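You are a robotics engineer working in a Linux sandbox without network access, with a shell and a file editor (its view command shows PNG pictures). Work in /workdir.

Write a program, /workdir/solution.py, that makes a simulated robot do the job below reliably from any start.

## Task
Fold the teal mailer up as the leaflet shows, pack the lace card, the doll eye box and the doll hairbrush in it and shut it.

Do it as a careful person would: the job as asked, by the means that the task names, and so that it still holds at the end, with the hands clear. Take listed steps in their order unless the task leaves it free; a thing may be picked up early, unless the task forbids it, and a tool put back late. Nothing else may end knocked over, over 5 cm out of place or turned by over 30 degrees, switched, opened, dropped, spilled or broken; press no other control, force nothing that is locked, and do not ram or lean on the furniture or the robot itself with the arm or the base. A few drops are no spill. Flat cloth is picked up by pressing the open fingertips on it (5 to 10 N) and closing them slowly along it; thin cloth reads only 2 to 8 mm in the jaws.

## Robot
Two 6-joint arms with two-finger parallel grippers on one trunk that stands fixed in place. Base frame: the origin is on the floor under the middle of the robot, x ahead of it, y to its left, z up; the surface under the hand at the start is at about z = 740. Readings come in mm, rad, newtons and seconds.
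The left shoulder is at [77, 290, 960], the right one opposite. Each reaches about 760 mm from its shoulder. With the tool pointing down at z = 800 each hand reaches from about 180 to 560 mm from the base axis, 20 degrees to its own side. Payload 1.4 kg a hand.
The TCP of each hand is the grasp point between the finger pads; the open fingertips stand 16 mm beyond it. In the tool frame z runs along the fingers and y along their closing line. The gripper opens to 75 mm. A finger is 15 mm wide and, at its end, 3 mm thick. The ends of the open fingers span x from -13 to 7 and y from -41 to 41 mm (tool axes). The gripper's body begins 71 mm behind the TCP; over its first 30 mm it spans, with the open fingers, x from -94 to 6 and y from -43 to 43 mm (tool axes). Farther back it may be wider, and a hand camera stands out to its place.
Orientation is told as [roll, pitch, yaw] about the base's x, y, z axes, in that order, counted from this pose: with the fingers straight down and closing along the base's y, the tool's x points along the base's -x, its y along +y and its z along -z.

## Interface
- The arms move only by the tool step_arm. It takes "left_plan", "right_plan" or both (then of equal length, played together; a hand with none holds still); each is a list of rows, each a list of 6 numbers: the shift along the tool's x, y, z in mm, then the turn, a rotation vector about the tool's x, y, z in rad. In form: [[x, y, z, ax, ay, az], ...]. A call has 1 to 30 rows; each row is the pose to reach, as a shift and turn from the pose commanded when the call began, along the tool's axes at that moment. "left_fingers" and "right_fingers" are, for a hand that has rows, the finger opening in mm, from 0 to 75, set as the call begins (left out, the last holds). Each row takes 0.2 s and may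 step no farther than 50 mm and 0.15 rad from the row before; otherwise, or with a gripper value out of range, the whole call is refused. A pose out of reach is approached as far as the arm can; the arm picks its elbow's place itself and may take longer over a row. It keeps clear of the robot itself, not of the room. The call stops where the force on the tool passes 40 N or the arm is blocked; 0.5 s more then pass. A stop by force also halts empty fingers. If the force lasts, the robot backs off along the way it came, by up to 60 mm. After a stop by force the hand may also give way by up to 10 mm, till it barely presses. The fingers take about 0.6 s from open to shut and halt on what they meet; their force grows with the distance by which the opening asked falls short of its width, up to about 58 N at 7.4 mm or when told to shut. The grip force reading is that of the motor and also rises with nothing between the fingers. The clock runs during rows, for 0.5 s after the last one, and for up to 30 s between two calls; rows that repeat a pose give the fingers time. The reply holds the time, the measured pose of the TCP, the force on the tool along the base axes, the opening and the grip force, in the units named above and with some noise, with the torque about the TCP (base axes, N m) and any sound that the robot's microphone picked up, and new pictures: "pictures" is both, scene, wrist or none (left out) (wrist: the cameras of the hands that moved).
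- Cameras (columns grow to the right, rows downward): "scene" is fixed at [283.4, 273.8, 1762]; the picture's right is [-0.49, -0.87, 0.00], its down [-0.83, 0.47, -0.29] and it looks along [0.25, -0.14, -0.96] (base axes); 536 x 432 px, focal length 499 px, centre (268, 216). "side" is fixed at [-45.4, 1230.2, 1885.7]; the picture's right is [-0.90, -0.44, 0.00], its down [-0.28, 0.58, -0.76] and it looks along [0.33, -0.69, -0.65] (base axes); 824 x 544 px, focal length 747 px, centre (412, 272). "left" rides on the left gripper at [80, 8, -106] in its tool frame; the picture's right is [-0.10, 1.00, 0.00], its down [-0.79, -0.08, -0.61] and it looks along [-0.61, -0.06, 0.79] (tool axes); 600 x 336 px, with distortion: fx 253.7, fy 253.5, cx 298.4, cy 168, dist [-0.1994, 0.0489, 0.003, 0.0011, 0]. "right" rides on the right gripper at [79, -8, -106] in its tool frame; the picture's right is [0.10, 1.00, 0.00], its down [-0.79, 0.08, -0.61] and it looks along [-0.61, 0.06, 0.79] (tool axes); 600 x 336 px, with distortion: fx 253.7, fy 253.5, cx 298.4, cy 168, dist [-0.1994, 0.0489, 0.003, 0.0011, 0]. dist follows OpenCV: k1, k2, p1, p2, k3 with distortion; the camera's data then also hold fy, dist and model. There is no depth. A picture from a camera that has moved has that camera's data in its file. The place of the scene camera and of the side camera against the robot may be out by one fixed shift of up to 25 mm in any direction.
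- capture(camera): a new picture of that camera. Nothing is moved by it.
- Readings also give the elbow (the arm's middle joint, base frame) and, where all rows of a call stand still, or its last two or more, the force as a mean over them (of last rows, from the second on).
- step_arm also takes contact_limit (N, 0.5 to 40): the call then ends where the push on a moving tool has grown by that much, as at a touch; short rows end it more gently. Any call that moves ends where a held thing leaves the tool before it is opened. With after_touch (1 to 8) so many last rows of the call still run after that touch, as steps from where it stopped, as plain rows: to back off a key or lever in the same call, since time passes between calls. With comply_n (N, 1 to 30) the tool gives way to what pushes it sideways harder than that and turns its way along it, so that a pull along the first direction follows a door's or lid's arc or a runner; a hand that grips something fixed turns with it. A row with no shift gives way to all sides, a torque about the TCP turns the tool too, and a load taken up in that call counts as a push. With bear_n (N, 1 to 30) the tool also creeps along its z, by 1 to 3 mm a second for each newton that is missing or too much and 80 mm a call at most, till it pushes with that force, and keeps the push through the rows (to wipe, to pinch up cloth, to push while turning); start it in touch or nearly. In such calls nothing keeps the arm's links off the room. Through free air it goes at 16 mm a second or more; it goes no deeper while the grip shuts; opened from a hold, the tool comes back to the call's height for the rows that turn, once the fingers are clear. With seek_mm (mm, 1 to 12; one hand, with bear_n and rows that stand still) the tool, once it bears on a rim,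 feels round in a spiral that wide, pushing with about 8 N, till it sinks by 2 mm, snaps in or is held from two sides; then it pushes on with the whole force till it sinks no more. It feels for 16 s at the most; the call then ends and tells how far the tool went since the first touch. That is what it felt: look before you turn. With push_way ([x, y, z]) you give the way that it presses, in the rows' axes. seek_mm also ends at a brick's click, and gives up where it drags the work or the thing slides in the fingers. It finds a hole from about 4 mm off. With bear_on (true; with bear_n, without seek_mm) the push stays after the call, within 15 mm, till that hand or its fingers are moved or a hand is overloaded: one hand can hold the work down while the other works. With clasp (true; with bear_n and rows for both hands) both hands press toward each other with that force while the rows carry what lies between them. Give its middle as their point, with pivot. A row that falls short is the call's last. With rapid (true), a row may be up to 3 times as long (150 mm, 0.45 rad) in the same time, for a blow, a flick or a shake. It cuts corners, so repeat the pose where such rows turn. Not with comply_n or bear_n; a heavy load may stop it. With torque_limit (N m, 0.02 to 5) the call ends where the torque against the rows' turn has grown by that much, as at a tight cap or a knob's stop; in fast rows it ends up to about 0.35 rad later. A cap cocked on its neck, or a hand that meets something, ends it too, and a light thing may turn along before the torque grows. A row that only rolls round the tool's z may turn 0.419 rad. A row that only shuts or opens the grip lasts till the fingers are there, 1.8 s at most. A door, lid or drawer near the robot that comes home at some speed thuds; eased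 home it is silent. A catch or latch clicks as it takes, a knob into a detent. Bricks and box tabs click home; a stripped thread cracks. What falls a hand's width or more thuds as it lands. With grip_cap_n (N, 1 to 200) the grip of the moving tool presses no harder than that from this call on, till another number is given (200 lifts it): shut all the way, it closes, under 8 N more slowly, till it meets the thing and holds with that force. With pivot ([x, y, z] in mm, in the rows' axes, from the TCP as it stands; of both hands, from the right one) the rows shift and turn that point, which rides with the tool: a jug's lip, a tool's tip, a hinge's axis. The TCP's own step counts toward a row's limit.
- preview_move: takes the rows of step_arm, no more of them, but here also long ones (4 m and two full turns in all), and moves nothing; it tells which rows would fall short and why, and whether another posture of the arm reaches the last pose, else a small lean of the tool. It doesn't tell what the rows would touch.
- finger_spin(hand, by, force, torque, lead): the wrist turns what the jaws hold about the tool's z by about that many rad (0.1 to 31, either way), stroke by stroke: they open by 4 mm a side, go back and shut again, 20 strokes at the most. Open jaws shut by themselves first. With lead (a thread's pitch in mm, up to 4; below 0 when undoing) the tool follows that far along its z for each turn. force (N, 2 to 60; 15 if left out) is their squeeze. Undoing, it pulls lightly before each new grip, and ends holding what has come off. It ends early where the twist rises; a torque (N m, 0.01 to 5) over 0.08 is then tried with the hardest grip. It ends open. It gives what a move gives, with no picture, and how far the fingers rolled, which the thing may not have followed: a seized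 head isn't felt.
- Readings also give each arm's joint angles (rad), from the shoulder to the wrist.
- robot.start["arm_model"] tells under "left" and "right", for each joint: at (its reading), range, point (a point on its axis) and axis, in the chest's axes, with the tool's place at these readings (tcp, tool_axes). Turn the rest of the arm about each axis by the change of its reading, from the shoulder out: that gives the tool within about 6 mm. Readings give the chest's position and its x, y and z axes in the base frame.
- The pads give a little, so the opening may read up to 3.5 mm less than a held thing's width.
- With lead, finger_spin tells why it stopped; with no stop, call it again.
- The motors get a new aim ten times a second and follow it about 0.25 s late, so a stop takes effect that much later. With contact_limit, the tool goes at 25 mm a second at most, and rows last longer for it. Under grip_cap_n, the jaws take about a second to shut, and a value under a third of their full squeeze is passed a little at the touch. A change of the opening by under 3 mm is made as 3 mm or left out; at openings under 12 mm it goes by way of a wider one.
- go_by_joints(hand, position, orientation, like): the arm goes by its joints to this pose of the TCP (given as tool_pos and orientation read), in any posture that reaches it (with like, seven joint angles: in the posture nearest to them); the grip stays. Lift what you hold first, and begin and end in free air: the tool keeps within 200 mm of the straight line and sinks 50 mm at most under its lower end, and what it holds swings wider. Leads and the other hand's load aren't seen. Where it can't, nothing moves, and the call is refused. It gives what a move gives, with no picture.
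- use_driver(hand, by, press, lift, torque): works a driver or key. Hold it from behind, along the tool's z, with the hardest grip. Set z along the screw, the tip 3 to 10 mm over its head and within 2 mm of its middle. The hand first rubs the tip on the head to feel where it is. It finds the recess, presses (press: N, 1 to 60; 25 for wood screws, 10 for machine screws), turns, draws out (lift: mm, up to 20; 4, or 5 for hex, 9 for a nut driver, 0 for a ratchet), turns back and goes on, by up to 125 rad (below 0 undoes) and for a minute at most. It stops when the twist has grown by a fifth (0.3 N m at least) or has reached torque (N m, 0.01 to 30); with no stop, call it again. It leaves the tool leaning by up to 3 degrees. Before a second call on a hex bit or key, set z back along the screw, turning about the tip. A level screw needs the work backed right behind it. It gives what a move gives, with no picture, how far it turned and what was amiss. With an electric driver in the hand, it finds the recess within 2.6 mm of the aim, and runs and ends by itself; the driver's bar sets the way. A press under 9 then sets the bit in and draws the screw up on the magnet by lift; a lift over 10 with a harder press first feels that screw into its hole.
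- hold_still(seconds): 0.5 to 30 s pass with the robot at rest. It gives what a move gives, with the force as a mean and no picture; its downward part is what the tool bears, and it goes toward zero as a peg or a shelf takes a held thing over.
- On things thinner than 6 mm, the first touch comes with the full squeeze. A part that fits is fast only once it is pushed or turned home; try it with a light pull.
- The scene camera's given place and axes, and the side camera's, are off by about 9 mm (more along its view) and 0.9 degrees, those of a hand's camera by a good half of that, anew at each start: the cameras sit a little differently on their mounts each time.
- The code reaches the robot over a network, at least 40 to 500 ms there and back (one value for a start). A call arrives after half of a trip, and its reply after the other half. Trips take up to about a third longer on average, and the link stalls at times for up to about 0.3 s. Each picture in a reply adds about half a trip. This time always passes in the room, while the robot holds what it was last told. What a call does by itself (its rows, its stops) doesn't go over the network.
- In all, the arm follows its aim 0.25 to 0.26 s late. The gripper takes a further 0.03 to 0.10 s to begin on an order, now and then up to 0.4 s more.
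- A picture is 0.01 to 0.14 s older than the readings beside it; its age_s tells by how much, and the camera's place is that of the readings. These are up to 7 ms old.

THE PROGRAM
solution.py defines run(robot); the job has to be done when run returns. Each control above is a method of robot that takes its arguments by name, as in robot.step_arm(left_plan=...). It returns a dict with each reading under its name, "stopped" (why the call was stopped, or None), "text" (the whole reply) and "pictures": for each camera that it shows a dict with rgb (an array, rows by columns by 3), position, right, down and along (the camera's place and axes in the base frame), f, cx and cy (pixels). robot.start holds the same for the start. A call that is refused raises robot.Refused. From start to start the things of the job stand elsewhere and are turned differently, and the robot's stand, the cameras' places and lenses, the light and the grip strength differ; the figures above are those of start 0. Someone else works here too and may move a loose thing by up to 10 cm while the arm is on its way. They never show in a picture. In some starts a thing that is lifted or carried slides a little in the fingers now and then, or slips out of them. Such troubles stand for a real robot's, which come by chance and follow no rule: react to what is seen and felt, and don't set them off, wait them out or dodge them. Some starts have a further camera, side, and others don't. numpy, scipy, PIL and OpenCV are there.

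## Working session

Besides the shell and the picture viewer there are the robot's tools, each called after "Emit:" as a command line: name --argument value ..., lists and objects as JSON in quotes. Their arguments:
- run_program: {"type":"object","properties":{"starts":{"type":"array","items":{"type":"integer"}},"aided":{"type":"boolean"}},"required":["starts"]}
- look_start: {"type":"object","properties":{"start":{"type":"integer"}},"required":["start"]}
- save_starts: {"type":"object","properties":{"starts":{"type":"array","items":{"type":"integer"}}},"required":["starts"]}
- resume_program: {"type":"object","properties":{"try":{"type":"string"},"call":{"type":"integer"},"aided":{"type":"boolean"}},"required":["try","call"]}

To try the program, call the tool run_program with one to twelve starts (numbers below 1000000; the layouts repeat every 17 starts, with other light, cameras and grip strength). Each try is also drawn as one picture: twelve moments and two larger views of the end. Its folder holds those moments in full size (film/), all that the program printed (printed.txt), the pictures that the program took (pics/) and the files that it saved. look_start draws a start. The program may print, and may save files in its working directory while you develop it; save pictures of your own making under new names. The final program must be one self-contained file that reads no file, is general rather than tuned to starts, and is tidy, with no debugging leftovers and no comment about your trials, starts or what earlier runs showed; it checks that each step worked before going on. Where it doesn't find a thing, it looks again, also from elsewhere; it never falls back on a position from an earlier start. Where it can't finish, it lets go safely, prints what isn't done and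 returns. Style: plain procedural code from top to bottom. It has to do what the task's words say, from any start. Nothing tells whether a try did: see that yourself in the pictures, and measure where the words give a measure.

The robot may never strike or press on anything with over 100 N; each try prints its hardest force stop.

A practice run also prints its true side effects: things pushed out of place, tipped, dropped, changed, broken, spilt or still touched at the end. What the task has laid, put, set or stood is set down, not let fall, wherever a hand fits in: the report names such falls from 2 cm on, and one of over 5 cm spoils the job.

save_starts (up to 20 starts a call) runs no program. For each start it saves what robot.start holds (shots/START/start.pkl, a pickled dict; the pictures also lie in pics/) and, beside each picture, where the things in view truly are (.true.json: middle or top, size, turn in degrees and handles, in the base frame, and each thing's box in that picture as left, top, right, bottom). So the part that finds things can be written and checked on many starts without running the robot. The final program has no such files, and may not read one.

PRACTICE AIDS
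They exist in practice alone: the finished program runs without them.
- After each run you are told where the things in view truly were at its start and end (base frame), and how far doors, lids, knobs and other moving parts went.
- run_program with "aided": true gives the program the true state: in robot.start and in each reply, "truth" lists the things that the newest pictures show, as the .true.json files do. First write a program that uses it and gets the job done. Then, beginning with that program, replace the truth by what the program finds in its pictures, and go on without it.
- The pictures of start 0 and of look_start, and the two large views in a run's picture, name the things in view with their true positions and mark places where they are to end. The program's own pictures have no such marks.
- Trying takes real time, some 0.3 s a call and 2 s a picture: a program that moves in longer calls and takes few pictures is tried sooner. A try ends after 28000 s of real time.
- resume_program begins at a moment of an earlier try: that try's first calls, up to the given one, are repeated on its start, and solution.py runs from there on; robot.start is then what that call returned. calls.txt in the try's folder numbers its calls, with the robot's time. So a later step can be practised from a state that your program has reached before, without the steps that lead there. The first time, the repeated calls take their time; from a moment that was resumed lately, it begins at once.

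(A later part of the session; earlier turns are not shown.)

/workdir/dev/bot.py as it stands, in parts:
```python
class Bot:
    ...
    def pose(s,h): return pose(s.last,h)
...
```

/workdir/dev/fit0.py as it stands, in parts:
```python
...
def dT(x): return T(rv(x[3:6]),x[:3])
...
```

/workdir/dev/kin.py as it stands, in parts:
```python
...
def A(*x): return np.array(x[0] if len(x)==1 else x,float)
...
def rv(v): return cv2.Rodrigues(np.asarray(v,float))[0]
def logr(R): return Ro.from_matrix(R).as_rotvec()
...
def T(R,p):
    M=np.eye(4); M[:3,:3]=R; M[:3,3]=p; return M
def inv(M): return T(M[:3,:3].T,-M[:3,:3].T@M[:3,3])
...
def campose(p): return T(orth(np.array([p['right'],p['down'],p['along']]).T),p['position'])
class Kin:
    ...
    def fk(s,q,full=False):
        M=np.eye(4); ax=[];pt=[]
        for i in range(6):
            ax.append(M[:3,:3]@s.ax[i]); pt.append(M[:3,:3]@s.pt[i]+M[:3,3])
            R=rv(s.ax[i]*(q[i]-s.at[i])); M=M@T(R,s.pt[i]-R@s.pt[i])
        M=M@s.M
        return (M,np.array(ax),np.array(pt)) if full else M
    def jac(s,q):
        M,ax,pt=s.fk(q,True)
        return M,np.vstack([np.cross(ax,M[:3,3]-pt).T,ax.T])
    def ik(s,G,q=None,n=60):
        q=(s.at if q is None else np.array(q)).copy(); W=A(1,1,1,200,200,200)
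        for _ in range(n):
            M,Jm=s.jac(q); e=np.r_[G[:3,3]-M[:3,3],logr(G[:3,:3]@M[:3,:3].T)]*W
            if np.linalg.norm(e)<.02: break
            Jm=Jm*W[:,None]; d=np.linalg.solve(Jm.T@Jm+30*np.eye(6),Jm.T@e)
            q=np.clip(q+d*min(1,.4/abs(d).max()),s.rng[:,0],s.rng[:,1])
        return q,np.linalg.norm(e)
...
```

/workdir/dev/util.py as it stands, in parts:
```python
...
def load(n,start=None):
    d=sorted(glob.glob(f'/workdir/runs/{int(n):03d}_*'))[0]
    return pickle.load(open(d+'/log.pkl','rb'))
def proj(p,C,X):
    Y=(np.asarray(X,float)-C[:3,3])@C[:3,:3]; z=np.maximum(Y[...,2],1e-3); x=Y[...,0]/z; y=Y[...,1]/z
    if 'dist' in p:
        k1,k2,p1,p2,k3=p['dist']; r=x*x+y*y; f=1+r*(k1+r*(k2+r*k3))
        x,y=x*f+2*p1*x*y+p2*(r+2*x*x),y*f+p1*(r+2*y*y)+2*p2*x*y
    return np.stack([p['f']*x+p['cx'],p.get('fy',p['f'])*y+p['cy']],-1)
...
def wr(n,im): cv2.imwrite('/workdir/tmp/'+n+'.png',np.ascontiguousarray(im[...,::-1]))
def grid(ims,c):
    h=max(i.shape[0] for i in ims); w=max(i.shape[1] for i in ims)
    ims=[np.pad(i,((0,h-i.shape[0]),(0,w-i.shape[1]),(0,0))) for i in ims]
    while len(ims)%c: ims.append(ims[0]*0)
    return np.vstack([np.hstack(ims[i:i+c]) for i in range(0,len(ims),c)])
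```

View /workdir/tmp/a.png

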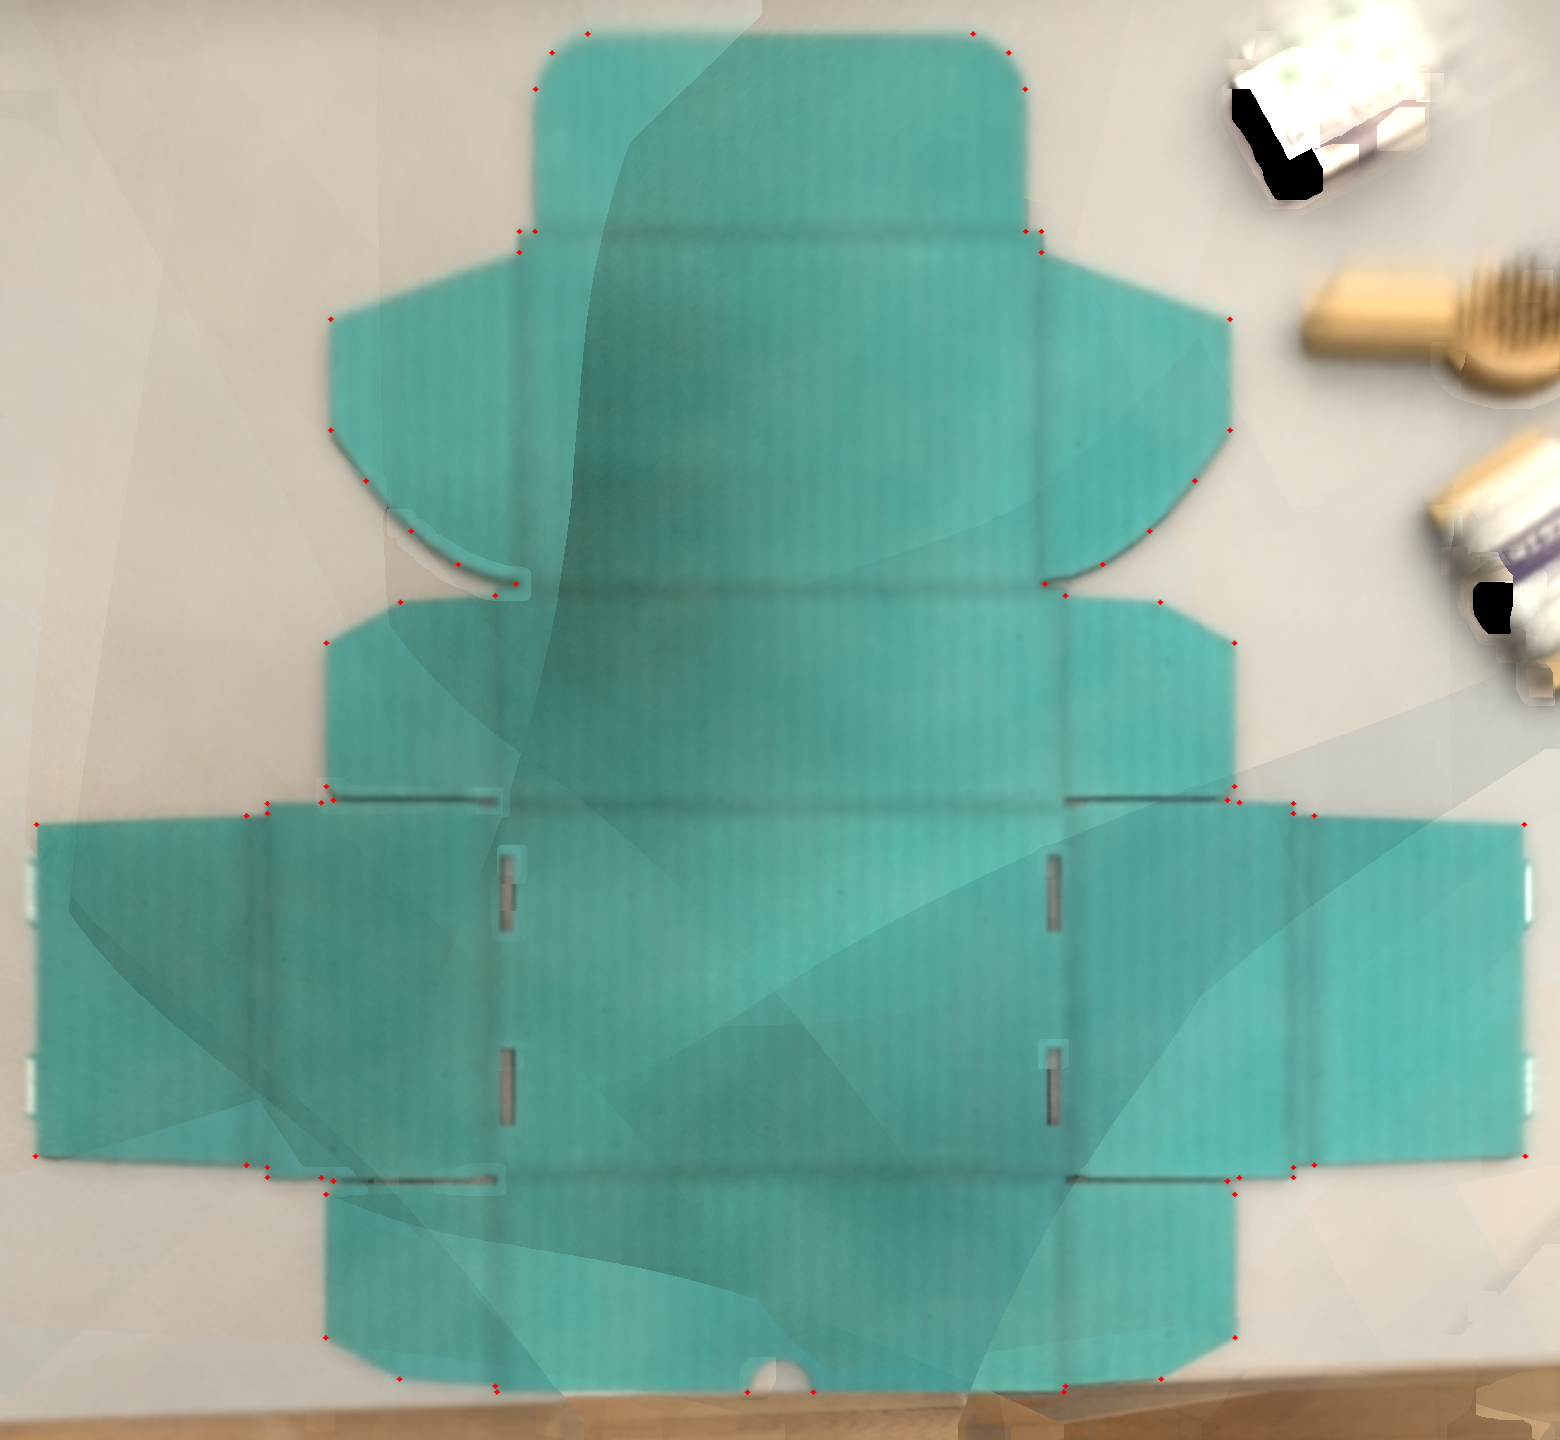

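```bash
cd /workdir; cat > dev/fit1.py <<'E'
import sys; sys.path.insert(0,'/workdir/dev')
from util import *
from fit0 import dT
L=load(3); B=T(rv([0,0,np.radians(-2.1)]),[386,19,742.8])
H,Cs=pickle.load(open('/workdir/tmp/fit0.pkl','rb'))
caps=[e for e in L['log'] if e['kind']=='cap'][2:]
def grav(k,q):
    M,ax,pt=k.fk(q,True)
    ms=[(1.47,2,(pt[1]+pt[2])/2),(.98,3,(pt[2]+pt[3])/2),(.47,4,(pt[3]+pt[4])/2),(.4,5,pt[5]),(.7,6,(M@A(-44,0,-90,1))[:3])]
    t=np.zeros(6)
    for m,n,c in ms: t[:n]+=(np.cross(c-pt[:n],[0,0,-9.81e-3*m])*ax[:n]).sum(1)
    return t
for h in ('left','right'):
    k=Kin(L['start'],h); D=[]
    for e,C in zip(caps,Cs):
        if h not in e['r']['pictures']: continue
        p=e['r']['pictures'][h]; G=pose(e['last'],h); q=A(e['last'][h+'_joint angles'])[J]
        q2,_=k.ik(G,q); qc,_=k.ik(e['cmd'][h],q)
        X=inv(G)@campose(p); Gt=B@C@inv(X)
        print(h,'dp',Gt[:3,3]-G[:3,3],'dr',np.degrees(logr(Gt[:3,:3]@G[:3,:3].T)),'q',q,(q2-q)*1000, X[:3,3])
        D.append((q2,X,B@C,np.sign(qc-q2),grav(k,q2)))
    for name,use in (('off',[1,0,0,0]),('off+grav',[1,1,0,0]),('off+grav+dir',[1,1,1,0]),('off+grav+base',[1,1,0,1]),('all',[1,1,1,1])):
        def f(x):
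            o=[]
            for q,X,C,sg,g in D:
                M=T(np.eye(3),k.pt[0])@dT(x[24:30]*use[3])@T(np.eye(3),-k.pt[0])@k.fk(q+x[:6]+use[1]*x[12:18]*g+use[2]*x[18:24]*sg); Ct=C@inv(X@dT(x[6:12]))
                o+=[M[:3,3]-Ct[:3,3],logr(M[:3,:3]@Ct[:3,:3].T)*200]
            return np.r_[np.concatenate(o),x[:6]/.1,x[6:9]/10,x[9:12]/.03,x[12:18]/.03,x[18:24]/.03,x[24:27]/5,x[27:]/.02]
        s=least_squares(f,np.zeros(30)); r=s.fun[:-30].reshape(-1,6); x=s.x
        print(name,'rms',r.std(0),'\n  off',x[:6]*1000,'cam',x[6:9],x[9:12]*1000,'\n  g',x[12:18]*1000,'dir',x[18:24]*1000,'base',x[24:27],x[27:]*1000)
E
python3 dev/fit1.py
```

```text
left dp [ 0.48 -0.95 -4.09] dr [ 2.21  0.04 -1.92] q [ 0.77  0.81  1.07  1.01  1.68 -1.31] [ 0.1  -0.2  -1.94  2.3  -0.73  0.74] [  78.62    6.75 -106.23]
left dp [ 4.5  -4.45 -1.67] dr [ 1.08 -0.53 -2.35] q [ 0.41  0.56  1.68  0.91  1.19 -0.31] [ 0.4   0.27  0.72 -0.53 -0.34  0.27] [  80.27    7.17 -105.99]
left dp [ 4.53 -1.76 -2.75] dr [ 2.3  -0.1  -2.03] q [ 1.15  0.55  1.68  1.01  2.   -1.02] [ 0.3   1.89 -1.93  1.37 -0.99  1.37] [  78.89    6.52 -106.42]
left dp [ 6.34  1.84 -4.01] dr [ 2.24 -0.38 -2.08] q [0.55 0.12 1.96 0.74 1.48 1.23] [ 0.18  0.55  0.72  0.14 -0.87  0.22] [  80.45    8.5  -106.43]
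left dp [ 9.68  0.02 -1.45] dr [ 1.66 -0.06 -2.13] q [0.75 0.5  1.67 1.   1.74 0.69] [-1.    1.25 -3.07  2.13 -1.21  0.12] [  81.      7.69 -105.86]
left dp [ 3.43 -5.01 -1.14] dr [ 1.52 -0.04 -2.29] q [ 0.44  0.5   1.42  1.08  1.47 -0.4 ] [-1.27  0.63  1.31 -0.6  -1.54 -1.52] [  80.11    6.83 -106.35]
left dp [ 5.41 -0.87 -1.94] dr [ 1.91 -0.79 -1.5 ] q [ 0.53  0.7   1.56  0.47  1.23 -0.15] [ 1.4  -0.71 -0.38 -1.1   0.08 -0.79] [  80.49    6.88 -105.98]
left dp [ 7.02  1.98 -1.01] dr [ 2.29  0.52 -1.91] q [0.56 0.42 1.87 0.59 1.9  0.82] [ 0.86 -0.61 -0.78  0.76  0.46 -0.01] [  80.59    8.18 -106.44]
left dp [ 8.03 -0.13 -1.09] dr [ 2.66  0.04 -1.76] q [0.91 0.72 1.61 0.63 2.07 0.18] [ 0.28  0.21  2.12 -1.64 -0.8   0.21] [  80.13    6.9  -106.8 ]
left dp [ 5.82  1.72 -4.8 ] dr [ 2.72 -0.29 -1.73] q [0.58 0.62 1.73 0.28 1.57 1.07] [-0.09  0.44  0.08  0.15 -0.71 -1.09] [  80.7     8.33 -106.65]
left dp [ 6.15 -2.51 -1.22] dr [ 1.23 -0.25 -2.04] q [ 0.52  0.65  1.65  0.82  1.44 -0.19] [-0.77  1.51 -2.74 -0.4  -0.31 -0.4 ] [  80.43    7.01 -106.12]
left dp [ 2.7  -3.09 -2.51] dr [ 2.1   0.32 -1.82] q [ 0.53  0.56  1.5   0.72  1.66 -0.52] [-0.54  0.98 -1.76 -0.25 -0.59  1.13] [  79.87    6.87 -106.64]
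left dp [ 8.47  1.13 -2.43] dr [ 2.53 -0.76 -1.56] q [0.78 0.33 2.15 0.19 1.62 0.54] [ 0.99  0.28 -1.5   0.03  0.29  0.41] [  80.61    7.74 -106.59]
left dp [-0.68 -4.73 -1.81] dr [ 1.19 -0.48 -2.03] q [ 0.43  0.9   1.16  0.94  1.1  -1.21] [ 0.28  2.9  -3.69  3.57 -1.39 -0.96] [  79.27    6.07 -105.74]
off rms [1.4  1.71 0.85 0.54 0.51 0.61] 
  off [  2.42  16.68 -30.51  32.16  20.15 -31.1 ] cam [-0.47  0.93  5.97] [-2.05 -4.17  6.68] 
  g [0. 0. 0. 0. 0. 0.] dir [0. 0. 0. 0. 0. 0.] base [0. 0. 0.] [0. 0. 0.]
off+grav rms [0.99 1.54 0.85 0.52 0.51 0.59] 
  off [  2.09  19.09 -28.66  27.79  21.62 -30.92] cam [-0.72  0.49  6.32] [-2.01 -6.48  5.6 ] 
  g [ 0.   -0.32 -0.65 15.08 -8.17  0.15] dir [0. 0. 0. 0. 0. 0.] base [0. 0. 0.] [0. 0. 0.]
off+grav+dir rms [0.88 1.07 0.68 0.46 0.4  0.35] 
  off [  2.86  23.11 -26.88  24.62  22.31 -32.03] cam [-1.02  1.85  4.9 ] [-2.85 -6.04  5.01] 
  g [ -0.    -0.3   -0.76  10.99 -10.62  -0.07] dir [-3.78 -1.02 -0.35 -0.75 -1.85 -1.23] base [0. 0. 0.] [0. 0. 0.]
off+grav+base rms [0.64 0.74 0.39 0.33 0.24 0.54] 
  off [  0.28   1.14  -6.96  11.4   13.05 -34.42] cam [-1.54  1.71  4.72] [-3.01 -3.36  3.28] 
  g [ 0.    0.74  2.68 10.42  5.31  0.14] dir [ 0. -0.  0. -0. -0.  0.] base [ 6.02 -4.19 -0.1 ] [  0.88 -14.69  -0.01]
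all rms [0.33 0.28 0.2  0.22 0.12 0.13] 
  off [  1.69   7.66  -5.21  10.98  15.6  -34.14] cam [-1.71  2.82  3.6 ] [-3.62 -3.4   3.57] 
  g [-0.    0.74  1.76  8.89  3.84 -0.02] dir [-3.06 -1.01 -0.24  0.27 -1.59 -0.83] base [ 5.78 -3.75 -0.77] [ -2.3  -15.15  -0.07]
right dp [  3.65   1.01 -13.61] dr [-0.4   0.27 -3.77] q [ 0.68  0.93  0.95  1.42  1.61 -1.21] [ 0.7   0.66 -2.47  3.06  0.51  0.92] [  80.07   -7.1  -106.87]
right dp [  6.06   1.28 -13.06] dr [ 0.67  0.56 -2.94] q [ 0.66  0.65  1.25  1.13  1.89 -0.85] [-0.96  0.06  0.46  1.39  1.14 -0.71] [  80.04   -7.55 -107.18]
right dp [  8.99  -4.57 -12.3 ] dr [-0.38  0.6  -3.59] q [ 0.72  0.6   1.46  1.14  1.6  -0.05] [ 0.64 -0.74  1.17 -0.4   0.18 -0.23] [  80.14   -7.64 -106.99]
right dp [  9.17  -2.97 -13.96] dr [-0.3   0.05 -3.79] q [ 0.95  0.88  1.05  1.37  1.74 -0.29] [-0.49  0.55 -0.51 -1.41  1.37 -0.76] [  80.44   -7.45 -107.08]
right dp [ -0.56   2.   -12.03] dr [-1.09  1.36 -3.15] q [ 0.85  0.84  1.08  1.09  1.35 -1.42] [ 0.16  0.79 -1.    0.42  0.65 -1.01] [  79.05   -7.3  -106.96]
right dp [  6.72   0.08 -12.87] dr [ 0.06  0.87 -3.14] q [ 0.78  1.    0.79  1.26  1.74 -0.53] [ 0.31 -0.81 -1.77  1.21 -0.71 -0.81] [  80.41   -7.59 -106.79]
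right dp [  5.72  -9.94 -11.11] dr [-0.03 -0.09 -3.35] q [0.78 0.79 1.11 1.38 1.77 1.03] [ 0.17 -0.39  0.01 -0.4   0.57  0.62] [  79.65   -8.4  -106.81]
right dp [  8.6   -0.38 -10.37] dr [-0.28  2.01 -2.59] q [ 0.8   0.38  2.06  0.3   1.41 -0.19] [ 0.62  1.33 -0.95  1.12 -0.01 -1.04] [  79.93   -7.49 -107.34]
right dp [  5.9   -4.77 -11.94] dr [-0.33  1.27 -3.09] q [0.58 0.64 1.25 1.21 1.38 0.42] [ 0.91 -0.58  1.38 -0.06 -0.28 -0.39] [  80.     -8.15 -107.14]
right dp [  8.7   -4.82 -12.69] dr [-0.63  1.15 -3.58] q [0.79 0.64 1.33 1.15 1.47 0.14] [-0.07  0.92  0.16  0.4   1.37  0.77] [  80.09   -7.79 -107.33]
right dp [  2.29  -6.32 -13.32] dr [-0.23  2.24 -2.7 ] q [0.46 0.94 1.14 0.84 1.12 1.1 ] [-1.05 -0.02 -0.84  1.1  -0.84  0.56] [  80.     -8.2  -106.95]
right dp [ 9.08 -2.9  -9.85] dr [ 0.81  1.6  -3.04] q [ 0.51  0.37  1.78  0.66  1.52 -0.11] [ 0.95  0.71  0.75  0.82 -0.07 -1.29] [  79.88   -7.96 -107.23]
right dp [ 4.19  6.68 -6.98] dr [ 0.19  2.14 -2.57] q [ 0.48 -0.05  2.13  0.7   1.24 -1.27] [ 0.36  1.41 -1.76  0.32 -0.67  1.14] [  79.57   -7.23 -107.51]
right dp [ 11.87  -6.91 -10.5 ] dr [ 0.79  0.49 -2.94] q [1.1  0.57 1.31 1.14 2.15 0.43] [ 0.4  -0.5   0.11  0.89 -1.21  0.69] [  79.74   -8.49 -107.16]
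off rms [1.17 1.27 1.02 0.63 0.51 0.87] 
  off [-11.24  11.21   4.28  -1.21  -6.48  38.3 ] cam [-5.87 -0.42  8.7 ] [ 0.91 -4.58  7.84] 
  g [0. 0. 0. 0. 0. 0.] dir [0. 0. 0. 0. 0. 0.] base [0. 0. 0.] [0. 0. 0.]
off+grav rms [1.09 1.28 1.03 0.51 0.28 0.89] 
  off [-11.45   7.22   2.74   2.28  -7.01  37.54] cam [-5.77 -1.33  9.78] [ 0.85 -5.3   7.67] 
  g [ 0.    0.26 -0.47  8.89  8.55  0.04] dir [0. 0. 0. 0. 0. 0.] base [0. 0. 0.] [0. 0. 0.]
off+grav+dir rms [0.61 0.89 0.88 0.52 0.38 0.52] 
  off [-12.15  12.09   2.87  -2.73  -6.81  37.12] cam [-5.62 -0.38  8.71] [ 1.26 -5.71  7.8 ] 
  g [-0.   -0.1   0.33  8.43  2.94  0.03] dir [-3.31 -1.22 -3.35 -1.35 -2.4   0.3 ] base [0. 0. 0.] [0. 0. 0.]
off+grav+base rms [0.89 0.79 0.42 0.22 0.3  0.59] 
  off [ -2.34   4.1   -9.15   8.2  -20.44  45.54] cam [-5.94 -1.27 10.24] [ 0.9  -6.05  9.46] 
  g [ 0.    0.75  2.34 10.36 17.16 -0.01] dir [ 0. -0.  0. -0.  0. -0.] base [ 4.92 -3.06 -2.84] [ -4.16 -18.5   -0.09]
all rms [0.36 0.51 0.31 0.21 0.17 0.13] 
  off [ -4.46   8.4  -16.82   7.11 -19.07  44.47] cam [-5.78 -0.56  9.34] [ 1.22 -5.42  9.12] 
  g [-0.    0.76  3.43  8.83 12.98 -0.  ] dir [-2.95 -1.34 -1.25 -1.03 -1.69 -0.36] base [ 4.04 -2.82 -3.18] [ -2.67 -18.5   -0.18]
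```

```bash
cd /workdir; cat > tmp/t4.py <<'E'
import sys; sys.path.insert(0,'/workdir/dev')
from util import *
L=load(3)
caps=[e for e in L['log'] if e['kind']=='cap'][2:]
out=[]
for h in('left','right'):
  for par in (0,1):
    es=[e for e in caps if h in e['r']['pictures']][par::2]
    print([e['last'][h+'_grip_width'] for e in es])
    m=np.mean([e['r']['pictures'][h]['rgb'] for e in es],0)
    m=(255*(m/255)**.6).astype(np.uint8)
    out.append(cv2.resize(m[100:,100:500],None,fx=2,fy=2,interpolation=cv2.INTER_CUBIC))
wr('a',grid(out,2))
E
python3 tmp/t4.py
```

```text
[0.0, 0.0, 0.0, 0.0, 0.0, 0.0, 0.0]
[75.0, 74.6, 75.0, 75.0, 74.2, 75.0, 74.6]
[0.0, 0.0, 0.0, 0.0, 0.0, 0.0, 0.0]
[75.0, 75.0, 75.0, 75.0, 75.0, 74.2, 75.0]
```

View /workdir/tmp/a.png

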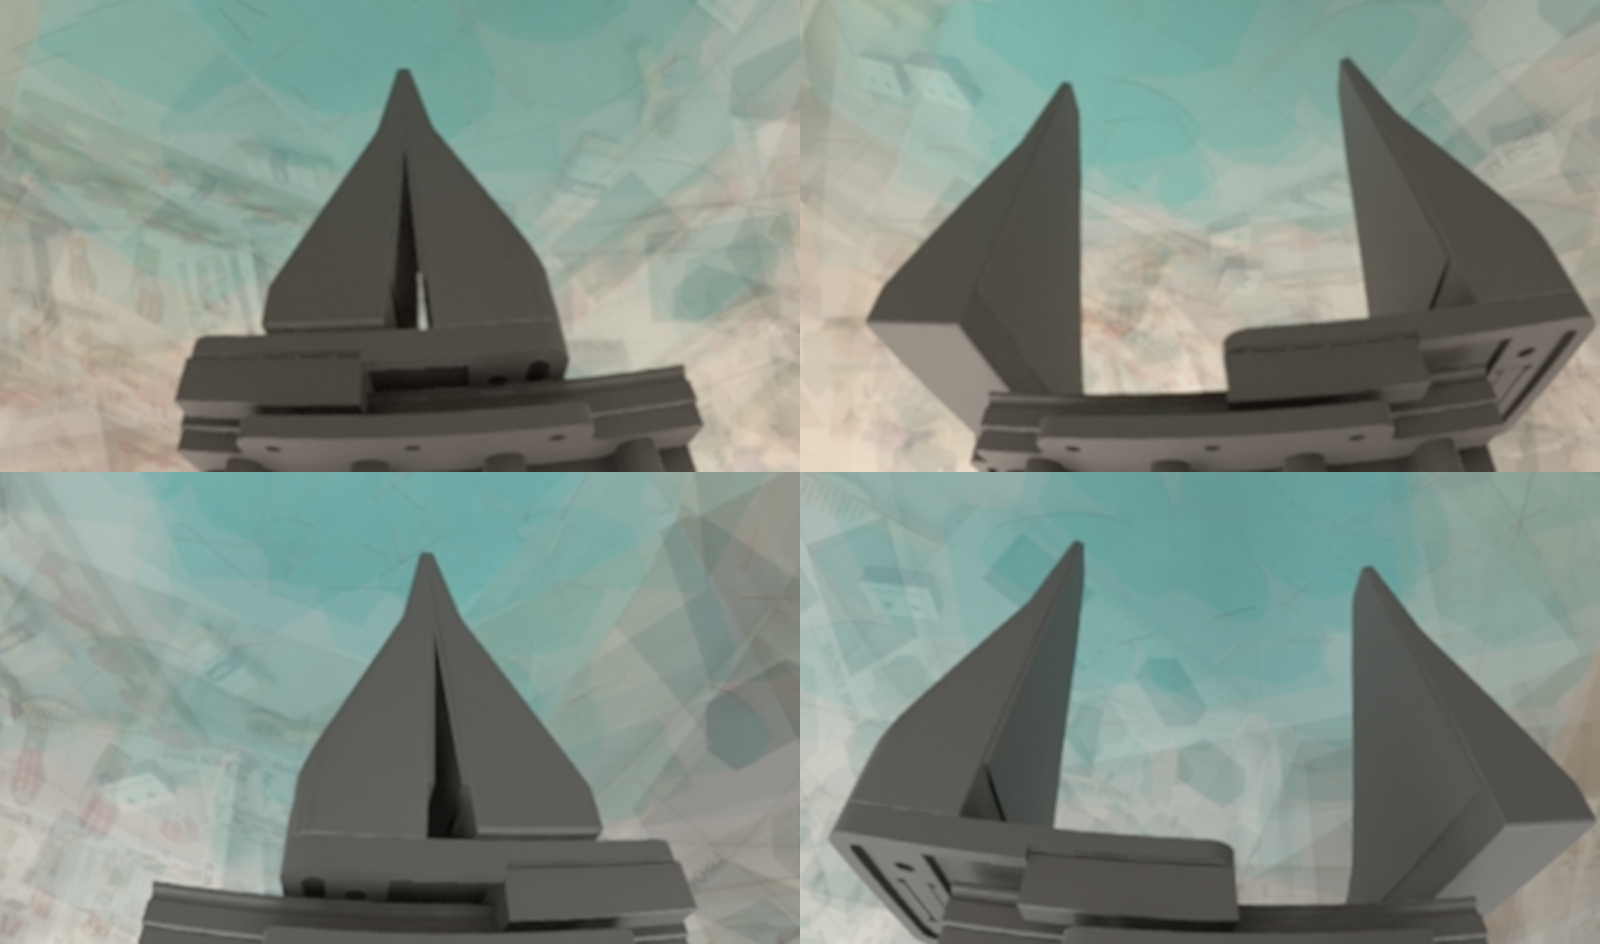

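```bash
cd /workdir; cat > dev/fit2.py <<'E'
import sys; sys.path.insert(0,'/workdir/dev')
from util import *
from fit0 import dT
from scipy.ndimage import map_coordinates
L=load(3)
caps=[e for e in L['log'] if e['kind']=='cap'][2:]
e=caps[0]; p=e['r']['pictures']['left']; X0=inv(pose(e['last'],'left'))@campose(p); X0[:3,3]=[80,7.5,-106.4]; X0=X0@dT(A(-1.7,2.8,3.6,-.0036,-.0034,.0036))
def px(X,Y): return A((X%800)/2+100-.25,Y/2+100-.25)
def tri(obs,pri=None):
    f=lambda x:np.concatenate([proj(p,X0,A(x[0],sg*(x[1]+w/2),x[2]))-px(*o) for sg,w,o in obs]+([[x[1]*10]] if pri else []))
    s=least_squares(f,A(0,0,0)); print(s.x,s.fun); return s.x
V=[tri([(-1,75,a),(1,75,b),(-1,0,c),(1,0,d)]) for a,b,c,d in [((1062,85),(1350,60),(398,71),(410,70)),((1025,148),(1395,115),(377,132),(434,130)),((884,287),(1532,223),(270,290),(545,268))]]
V+=[tri([(-1,75,a),(1,75,b)],1) for a,b in [((1072,84),(1341,61)),((1079,115),(1339,90)),((1083,345),(1368,310))]]
V=A(V)
# edges: (from,to,inward direction in the picture)
SEG=[(0,1,1),(1,2,1),(3,4,-1),(4,5,-1),(0,3,0)]
def wire(V,w):
    X=[];D=[];N=[]
    for a,b,side in SEG:
        if w<20 and side<0: continue
        for sg in(-1,1):
            for t in ({0:[.5],2:[.3,.5,.7]}.get(side if side==0 else a-1,np.linspace(.15,.85,8))):
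                P=V[a]+(V[b]-V[a])*t; X.append([P[0],sg*(P[1]+w/2),P[2]]); D.append((V[b]-V[a])*[1,sg,1]); N.append([side*sg,-1*(side==0)])
    return A(X),A(D),A(N)
def meas(p,C,V,w,rng):
    X,D,N=wire(V,w); x=proj(p,C,X); tg=proj(p,C,X+D*.01)-x; n=np.c_[tg[:,1],-tg[:,0]]; n/=np.linalg.norm(n,axis=1)[:,None]; n*=np.sign((n*N).sum(1))[:,None]
    br=p['rgb'][...,1].astype(np.float32); s=np.arange(-rng-5,rng+5.01,.5); S=x[:,None]+s[None,:,None]*n[:,None]
    pr=map_coordinates(br,[S[...,1],S[...,0]],order=1,mode='nearest')
    lg=np.log(pr+25); g=(lg[:,4:]-lg[:,:-4])[:,8:-8]; g=np.where(pr[:,6:-14]<75,g,0); k=g.argmax(1); r=np.arange(len(k)); G=pr[:,2:]-pr[:,:-2]
    wt=np.clip(np.stack([G[r,k+9+j] for j in range(-4,5)],1),0,None); wt=np.clip(wt-.3*wt.max(1)[:,None],0,None)
    off=s[k+10]+(wt@np.arange(-4,5))*.5/(wt.sum(1)+1e-9)
    return x+off[:,None]*n,n,g[r,k]>.3
cams=[]
for s in range(17):
    d=pickle.load(open(f'/workdir/shots/{s}/start.pkl','rb'))
    for h in('left','right'):
        X=inv(pose(d,h))@campose(d['pictures'][h]); ims=[(d['pictures'][h],75)]
        if s==5: ims+=[(e['r']['pictures'][h],75*(e['last'][h+'_grip_width']>30)) for e in caps if h in e['r']['pictures']][:8]
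        cams.append([s,h,X,ims,np.zeros(6)])
SG=A(3,3,3,.006,.006,.006)
def res(c,V,x,M): return np.concatenate([((proj(p,c[2]@dT(x),wire(V,w)[0])-y)*n).sum(1)[ok]/.3 for (p,w),(y,n,ok) in zip(c[3],M)]+[x/SG])
for it in range(3):
    Ms=[]
    for c in cams:
        for rng in (20,12,6,3)[2*(it>0):]:
            M=[meas(p,c[2]@dT(c[4]),V,w,rng) for p,w in c[3]]
            c[4]=least_squares(lambda x:res(c,V,x,M),c[4],loss='soft_l1',x_scale=SG).x
        Ms.append(M)
    # Gauss-Newton on V with the cameras eliminated
    for _ in range(3):
        Hs=np.eye(18)/25;gs=np.zeros(18);keep=[]
        for c,M in zip(cams,Ms):
            f=lambda z:res(c,V+z[:18].reshape(6,3),c[4]+z[18:]*SG,M); r=f(np.zeros(24)); Jm=np.stack([(f(np.eye(24)[i]*1e-3)-r)/1e-3 for i in range(24)],1)
            w=1/(1+r*r/2); w[-6:]=1; Hh=Jm.T@(Jm*w[:,None]); g=Jm.T@(w*r); K=np.linalg.inv(Hh[18:,18:])
            Hs+=Hh[:18,:18]-Hh[:18,18:]@K@Hh[18:,:18]; gs+=g[:18]-Hh[:18,18:]@K@g[18:]; keep.append((K,Hh[18:,:18],g[18:]))
        dv=-np.linalg.solve(Hs,gs); V=V+dv.reshape(6,3)
        for c,(K,Hc,g) in zip(cams,keep): c[4]=c[4]-K@(g+Hc@dv)*SG
    print(V.round(2).tolist())
for c,M in zip(cams,Ms):
    if c[0] in(4,5,6): print(c[:2],c[4][:3],c[4][3:]*1000,np.median(abs(res(c,V,c[4],M)))*.3, c[2][:3,3])
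Xs=A([c[4] for c in cams]); print(Xs.mean(0),Xs.std(0)*[1,1,1,1000,1000,1000])
for h in('left','right'):
    Q=A([c[2] for c in cams if c[1]==h]); print(Q.mean(0).round(4).tolist(),Q.std(0)[:3,3],Q.std(0)[:3,:3].max())
print([(c[3][0][0]['f'],c[3][0][0]['dist'][0]) for c in cams[:10]])
E
time python3 dev/fit2.py
```

```text
[ 7.33  1.61 11.67] [ 0.01 -0.09 -0.05 -0.4  -0.12  0.27 -0.09  0.23]
[  5.14   6.59 -12.  ] [-0.33 -0.72 -0.23  0.49  0.22  0.79  0.13 -0.56]
[  5.38  23.45 -52.26] [ 4.95 -1.77  7.61  8.28  2.73 -4.88  0.67 -2.72]
[ 5.19  0.   14.94] [-0.07  0.24 -0.14 -0.21  0.01]
[-4.32 -0.   14.07] [ 0.1  -0.7   0.26  0.65 -0.01]
[-41.59   0.   -35.51] [-0.2  -4.43  0.3   4.29  0.01]
[[8.7, 3.1, 4.85], [8.95, 6.85, -16.77], [10.45, 21.37, -50.86], [13.41, -0.59, 13.54], [-2.92, -1.34, 10.55], [-43.71, 0.69, -35.97]]
[[9.29, 1.97, 9.9], [9.36, 6.78, -17.01], [9.82, 21.84, -51.19], [11.44, -0.3, 12.14], [-1.88, -1.57, 11.19], [-43.08, 0.98, -34.25]]
[[9.32, 2.24, 8.31], [9.34, 7.37, -20.41], [9.78, 21.58, -48.43], [10.83, -0.86, 12.37], [-2.44, -1.52, 10.53], [-43.19, 0.97, -34.16]]
[4, 'left'] [-0.4  -6.63  4.07] [ 8.31  6.08 -2.85] 0.07002641327656535 [  78.64    7.49 -106.14]
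[4, 'right'] [-1.04 -4.48 10.65] [ 3.32 -0.    2.95] 0.08517297052412832 [  79.15   -7.33 -106.82]
[5, 'left'] [-2.24  2.32  2.93] [-0.45 -2.2   1.45] 0.07292293322934001 [  80.68    7.74 -106.15]
[5, 'right'] [-6.32 -2.    8.84] [2.66 1.95 1.28] 0.08541306841619412 [  79.99   -8.22 -107.05]
[6, 'left'] [-0.36  1.4   1.33] [ 0.17  0.72 -3.27] 0.07704413129862908 [  78.81    8.79 -105.74]
[6, 'right'] [-2.72 -1.67 -7.09] [-4.33  3.36 15.5 ] 0.1668592850279579 [  79.53   -6.93 -107.54]
[-0.67 -0.04 -0.03 -0.    0.    0.  ] [3.28 2.84 6.53 4.3  3.17 5.52]
[[-0.0973, -0.7869, -0.6094, 79.7678], [0.9953, -0.0769, -0.0595, 7.9792], [-0.0, -0.6123, 0.7906, -105.9597], [0.0, 0.0, 0.0, 1.0]] [0.91 0.7  0.25] 0.0011967553828413616
[[0.0979, -0.7868, -0.6094, 79.6393], [0.9952, 0.0774, 0.0598, -7.7949], [0.0001, -0.6123, 0.7906, -107.0463], [0.0, 0.0, 0.0, 1.0]] [0.44 0.49 0.21] 0.001366614330752653
[(253.7, np.float64(-0.1994)), (253.7, np.float64(-0.1994)), (253.7, np.float64(-0.1994)), (253.7, np.float64(-0.1994)), (253.7, np.float64(-0.1994)), (253.7, np.float64(-0.1994)), (253.7, np.float64(-0.1994)), (253.7, np.float64(-0.1994)), (253.7, np.float64(-0.1994)), (253.7, np.float64(-0.1994))]
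real	0m7.896s
user	0m7.959s
sys	0m0.108s
```

```bash
cd /workdir; cat > tmp/t5.py <<'E'
import sys; sys.path.insert(0,'/workdir/dev')
from util import *
from fit0 import dT
L=load(3)
def grav(k,q):
    M,ax,pt=k.fk(q,True)
    ms=[(1.47,2,(pt[1]+pt[2])/2),(.98,3,(pt[2]+pt[3])/2),(.47,4,(pt[3]+pt[4])/2),(.4,5,pt[5]),(.7,6,(M@A(-44,0,-90,1))[:3])]
    t=np.zeros(6)
    for m,n,c in ms: t[:n]+=(np.cross(c-pt[:n],[0,0,-9.81e-3*m])*ax[:n]).sum(1)
    return t
for h in('left','right'):
    k=Kin(L['start'],h); D=[];prev=None
    for i,e in enumerate(L['log']):
        if e['kind']=='hold' and h in L['log'][i+1]['r']['pictures']:
            r=e['r']; q,_=k.ik(pose(r,h),A(r[h+'_joint angles'])[J]); qc,_=k.ik(e['cmd'][h],q)
            M,Jm=k.jac(q); tau=Jm.T@np.r_[A(r[h+'_contact_force'])/1000,r[h+'_torque']]
            P=L['log'][i-1]['paths'][h]; qa,_=k.ik(P[-2],qc)
            q0,_=k.ik(pose(L['log'][i-1]['r'],h),q)
            D.append((qc-q,tau,qc-qa,grav(k,q),q-q0))
    D=A(D)
    for j in range(6):
        o=np.argsort(D[:,2,j])
        c=np.polyfit(D[:,0,j],D[:,1,j],1)
        print(h,j,'K',c, np.std(np.polyval(c,D[:,0,j])-D[:,1,j]).round(3)); print('  dq',(D[o,2,j]*1000).round(0)); print('  e ',(D[o,0,j]*1000).round(0)); print('  g ',D[o,3,j].round(1));print('  creep',(D[o,4,j]*1000).round(0))
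E
python3 tmp/t5.py
```

```text
left 0 K [-51.08  -0.04] 0.32
  dq [-45. -41. -20. -17. -10.  -3.   1.   8.  16.  22.  32.  35.  42.  43.]
  e  [-5. -4. -4. -4. -3.  2.  1.  4.  5.  5.  7.  4.  5.  5.]
  g  [0. 0. 0. 0. 0. 0. 0. 0. 0. 0. 0. 0. 0. 0.]
  creep [-1. -0. -0. -1. -1.  1.  0.  2.  0.  0.  1.  1.  1.  0.]
left 1 K [15.6   0.13] 0.543
  dq [-40. -26. -18. -17. -10.  -8.  -3.   4.  26.  37.  45.  50.  80.  94.]
  e  [-17. -14. -17. -18. -12. -17.  -4.  12.  15.  11.  15.  11.  13.  19.]
  g  [ 6.5  9.2  7.6 10.1  8.5 10.2  9.1  9.8  9.5 10.4 10.8  8.9 11.9 11.7]
  creep [-0. -1. -0. -0. -1. -0.  2.  1. -1.  1.  1.  1.  8.  1.]
left 2 K [-108.57    0.22] 0.551
  dq [-149. -133.  -71.  -32.  -32.  -25.   -3.    9.   17.   22.   29.   49.   69.   82.]
  e  [ -5. -16. -15.  -8.  -7. -10.   3.   1.   9.   9.   9.  15.   4.  14.]
  g  [5.3 5.6 5.4 4.8 4.8 5.6 5.  4.6 5.3 4.6 5.3 5.5 4.7 4.8]
  creep [-13.  -3.   1.  -2.  -0.  -1.   1.  -0.   0.  -1.   1.   1.   3.   2.]
left 3 K [54.57  0.3 ] 0.7
  dq [-115.  -82.  -57.  -43.  -40.  -31.  -15.    3.   26.   28.   34.   48.   58.  126.]
  e  [ -7. -14. -11. -11. -15.  -4.  -7.   2.   3.   9.   4.  14.  11.   1.]
  g  [ 0.7  0.8  0.9  0.7  0.6  0.1 -0.1  0.4  0.   0.5  0.1  0.3  0.5  0.3]
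  creep [-3. -1. -1.  0.  0. -2.  2. -0.  1.  1.  3. -1. -0.  8.]
left 4 K [4.12 0.02] 0.119
  dq [-50. -40. -33. -32. -11.  -4.   1.  10.  14.  20.  31.  40.  53.  57.]
  e  [-8. -4. -5. -7. -6.  3. -1.  6.  5.  4.  4.  8. 10.  4.]
  g  [ 0.1  0.2  0.2  0.   0.3 -0.1  0.1 -0.  -0.3  0.1 -0.1 -0.1 -0.3 -0.2]
  creep [-1.  0. -1. -0. -3.  0.  1.  0.  0.  1.  1. -0. -1.  0.]
left 5 K [-2.45  0.06] 0.127
  dq [-153. -151. -104.  -95.  -78.  -78.  -59.  -55.   50.   64.   90.  104.  108.  144.]
  e  [ -7.  -1.  -3.  -7.  -9. -10.  -4.  -7.  12.   7.   6.   8.   9.  11.]
  g  [-0. -0. -0.  0.  0.  0.  0.  0. -0. -0. -0. -0. -0. -0.]
  creep [-1. -4. -0.  0.  1.  1.  1.  1. -1.  2. -0.  0.  3.  1.]
right 0 K [-83.58  -0.06] 0.31
  dq [-25. -19. -17. -12. -10.  -7.  -4.  -2.   5.   7.  25.  35.  42.  45.]
  e  [-4. -3. -3. -3. -3. -2. -3. -3.  5.  3.  3.  4.  5.  5.]
  g  [0. 0. 0. 0. 0. 0. 0. 0. 0. 0. 0. 0. 0. 0.]
  creep [-1. -1. -1. -0. -0. -0. -0. -0. -1.  0.  1.  1.  2.  1.]
right 1 K [30.34  0.16] 0.561
  dq [-65. -39. -35. -33. -21. -11.   2.  13.  20.  43.  48.  67. 110. 113.]
  e  [-17. -20. -14. -15. -14. -15.  11.  11.  13.  11.  15.  14.  13.  16.]
  g  [ 8.5 10.5  5.1 11.   9.7  8.  10.3 12.2 11.7 12.5 10.3 11.4 11.7 10. ]
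  creep [-0. -1.  1. -0. -1.  1.  1.  1.  1.  1. -1.  4.  1.  2.]
right 2 K [-103.24    0.28] 0.676
  dq [-176. -166. -109. -101.  -78.  -32.   12.   17.   19.   34.   51.   52.   61.   78.]
  e  [-18.  -9. -13. -14.  -5. -10.  12.   3.  11.  18.  10.   8.  10.  13.]
  g  [5.4 4.9 5.3 4.9 5.3 5.4 5.4 5.2 5.6 5.4 4.8 4.9 4.9 5.4]
  creep [-4. -3.  1. -6. -2.  1. -1. -0. -1.  1. -1. -0.  2.  1.]
right 3 K [81.21  0.25] 0.769
  dq [-64. -59. -43. -41. -32. -16.  -3.   9.  33.  55.  57.  62. 105. 149.]
  e  [-10. -12. -12. -18.  -9.  -2.  -0.   5.   6.   3.  10.   6.   8.  10.]
  g  [ 0.7  0.4  0.6  0.3 -0.   0.1 -0.2  0.3  0.7  0.2 -0.2 -0.2  0.2  0.3]
  creep [ 3.  1. -1. -1. -1.  1.  0. -1.  2.  1.  4.  2. -3.  2.]
right 4 K [-2.67 -0.02] 0.125
  dq [-57. -54. -51. -30. -20. -11. -10.   6.  21.  26.  30.  40.  42.  54.]
  e  [ -4.  -5. -10.  -5.  -9.  -5.  -7.   4.   6.   9.   6.   8.  10.  10.]
  g  [ 0.1  0.1 -0.   0.2  0.3 -0.1  0.1 -0.   0.1  0.  -0.1 -0.1 -0.4 -0.2]
  creep [-0. -0. -0. -0. -2.  0. -1. -0.  1. -2.  4. -0. -0. -0.]
right 5 K [-6.38  0.03] 0.144
  dq [-126. -118. -104. -102.  -84.  -55.  -51.   58.   67.   97.  105.  111.  119.  157.]
  e  [ -9.  -6.  -8.  -9.  -7. -10.  -4.   7.   7.   7.   5.  11.   8.   9.]
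  g  [-0. -0. -0. -0.  0.  0.  0. -0.  0. -0.  0.  0. -0. -0.]
  creep [ 0. -1. -1. -1.  1.  1.  2. -0.  1. -0.  0. -0. -0. -0.]
```

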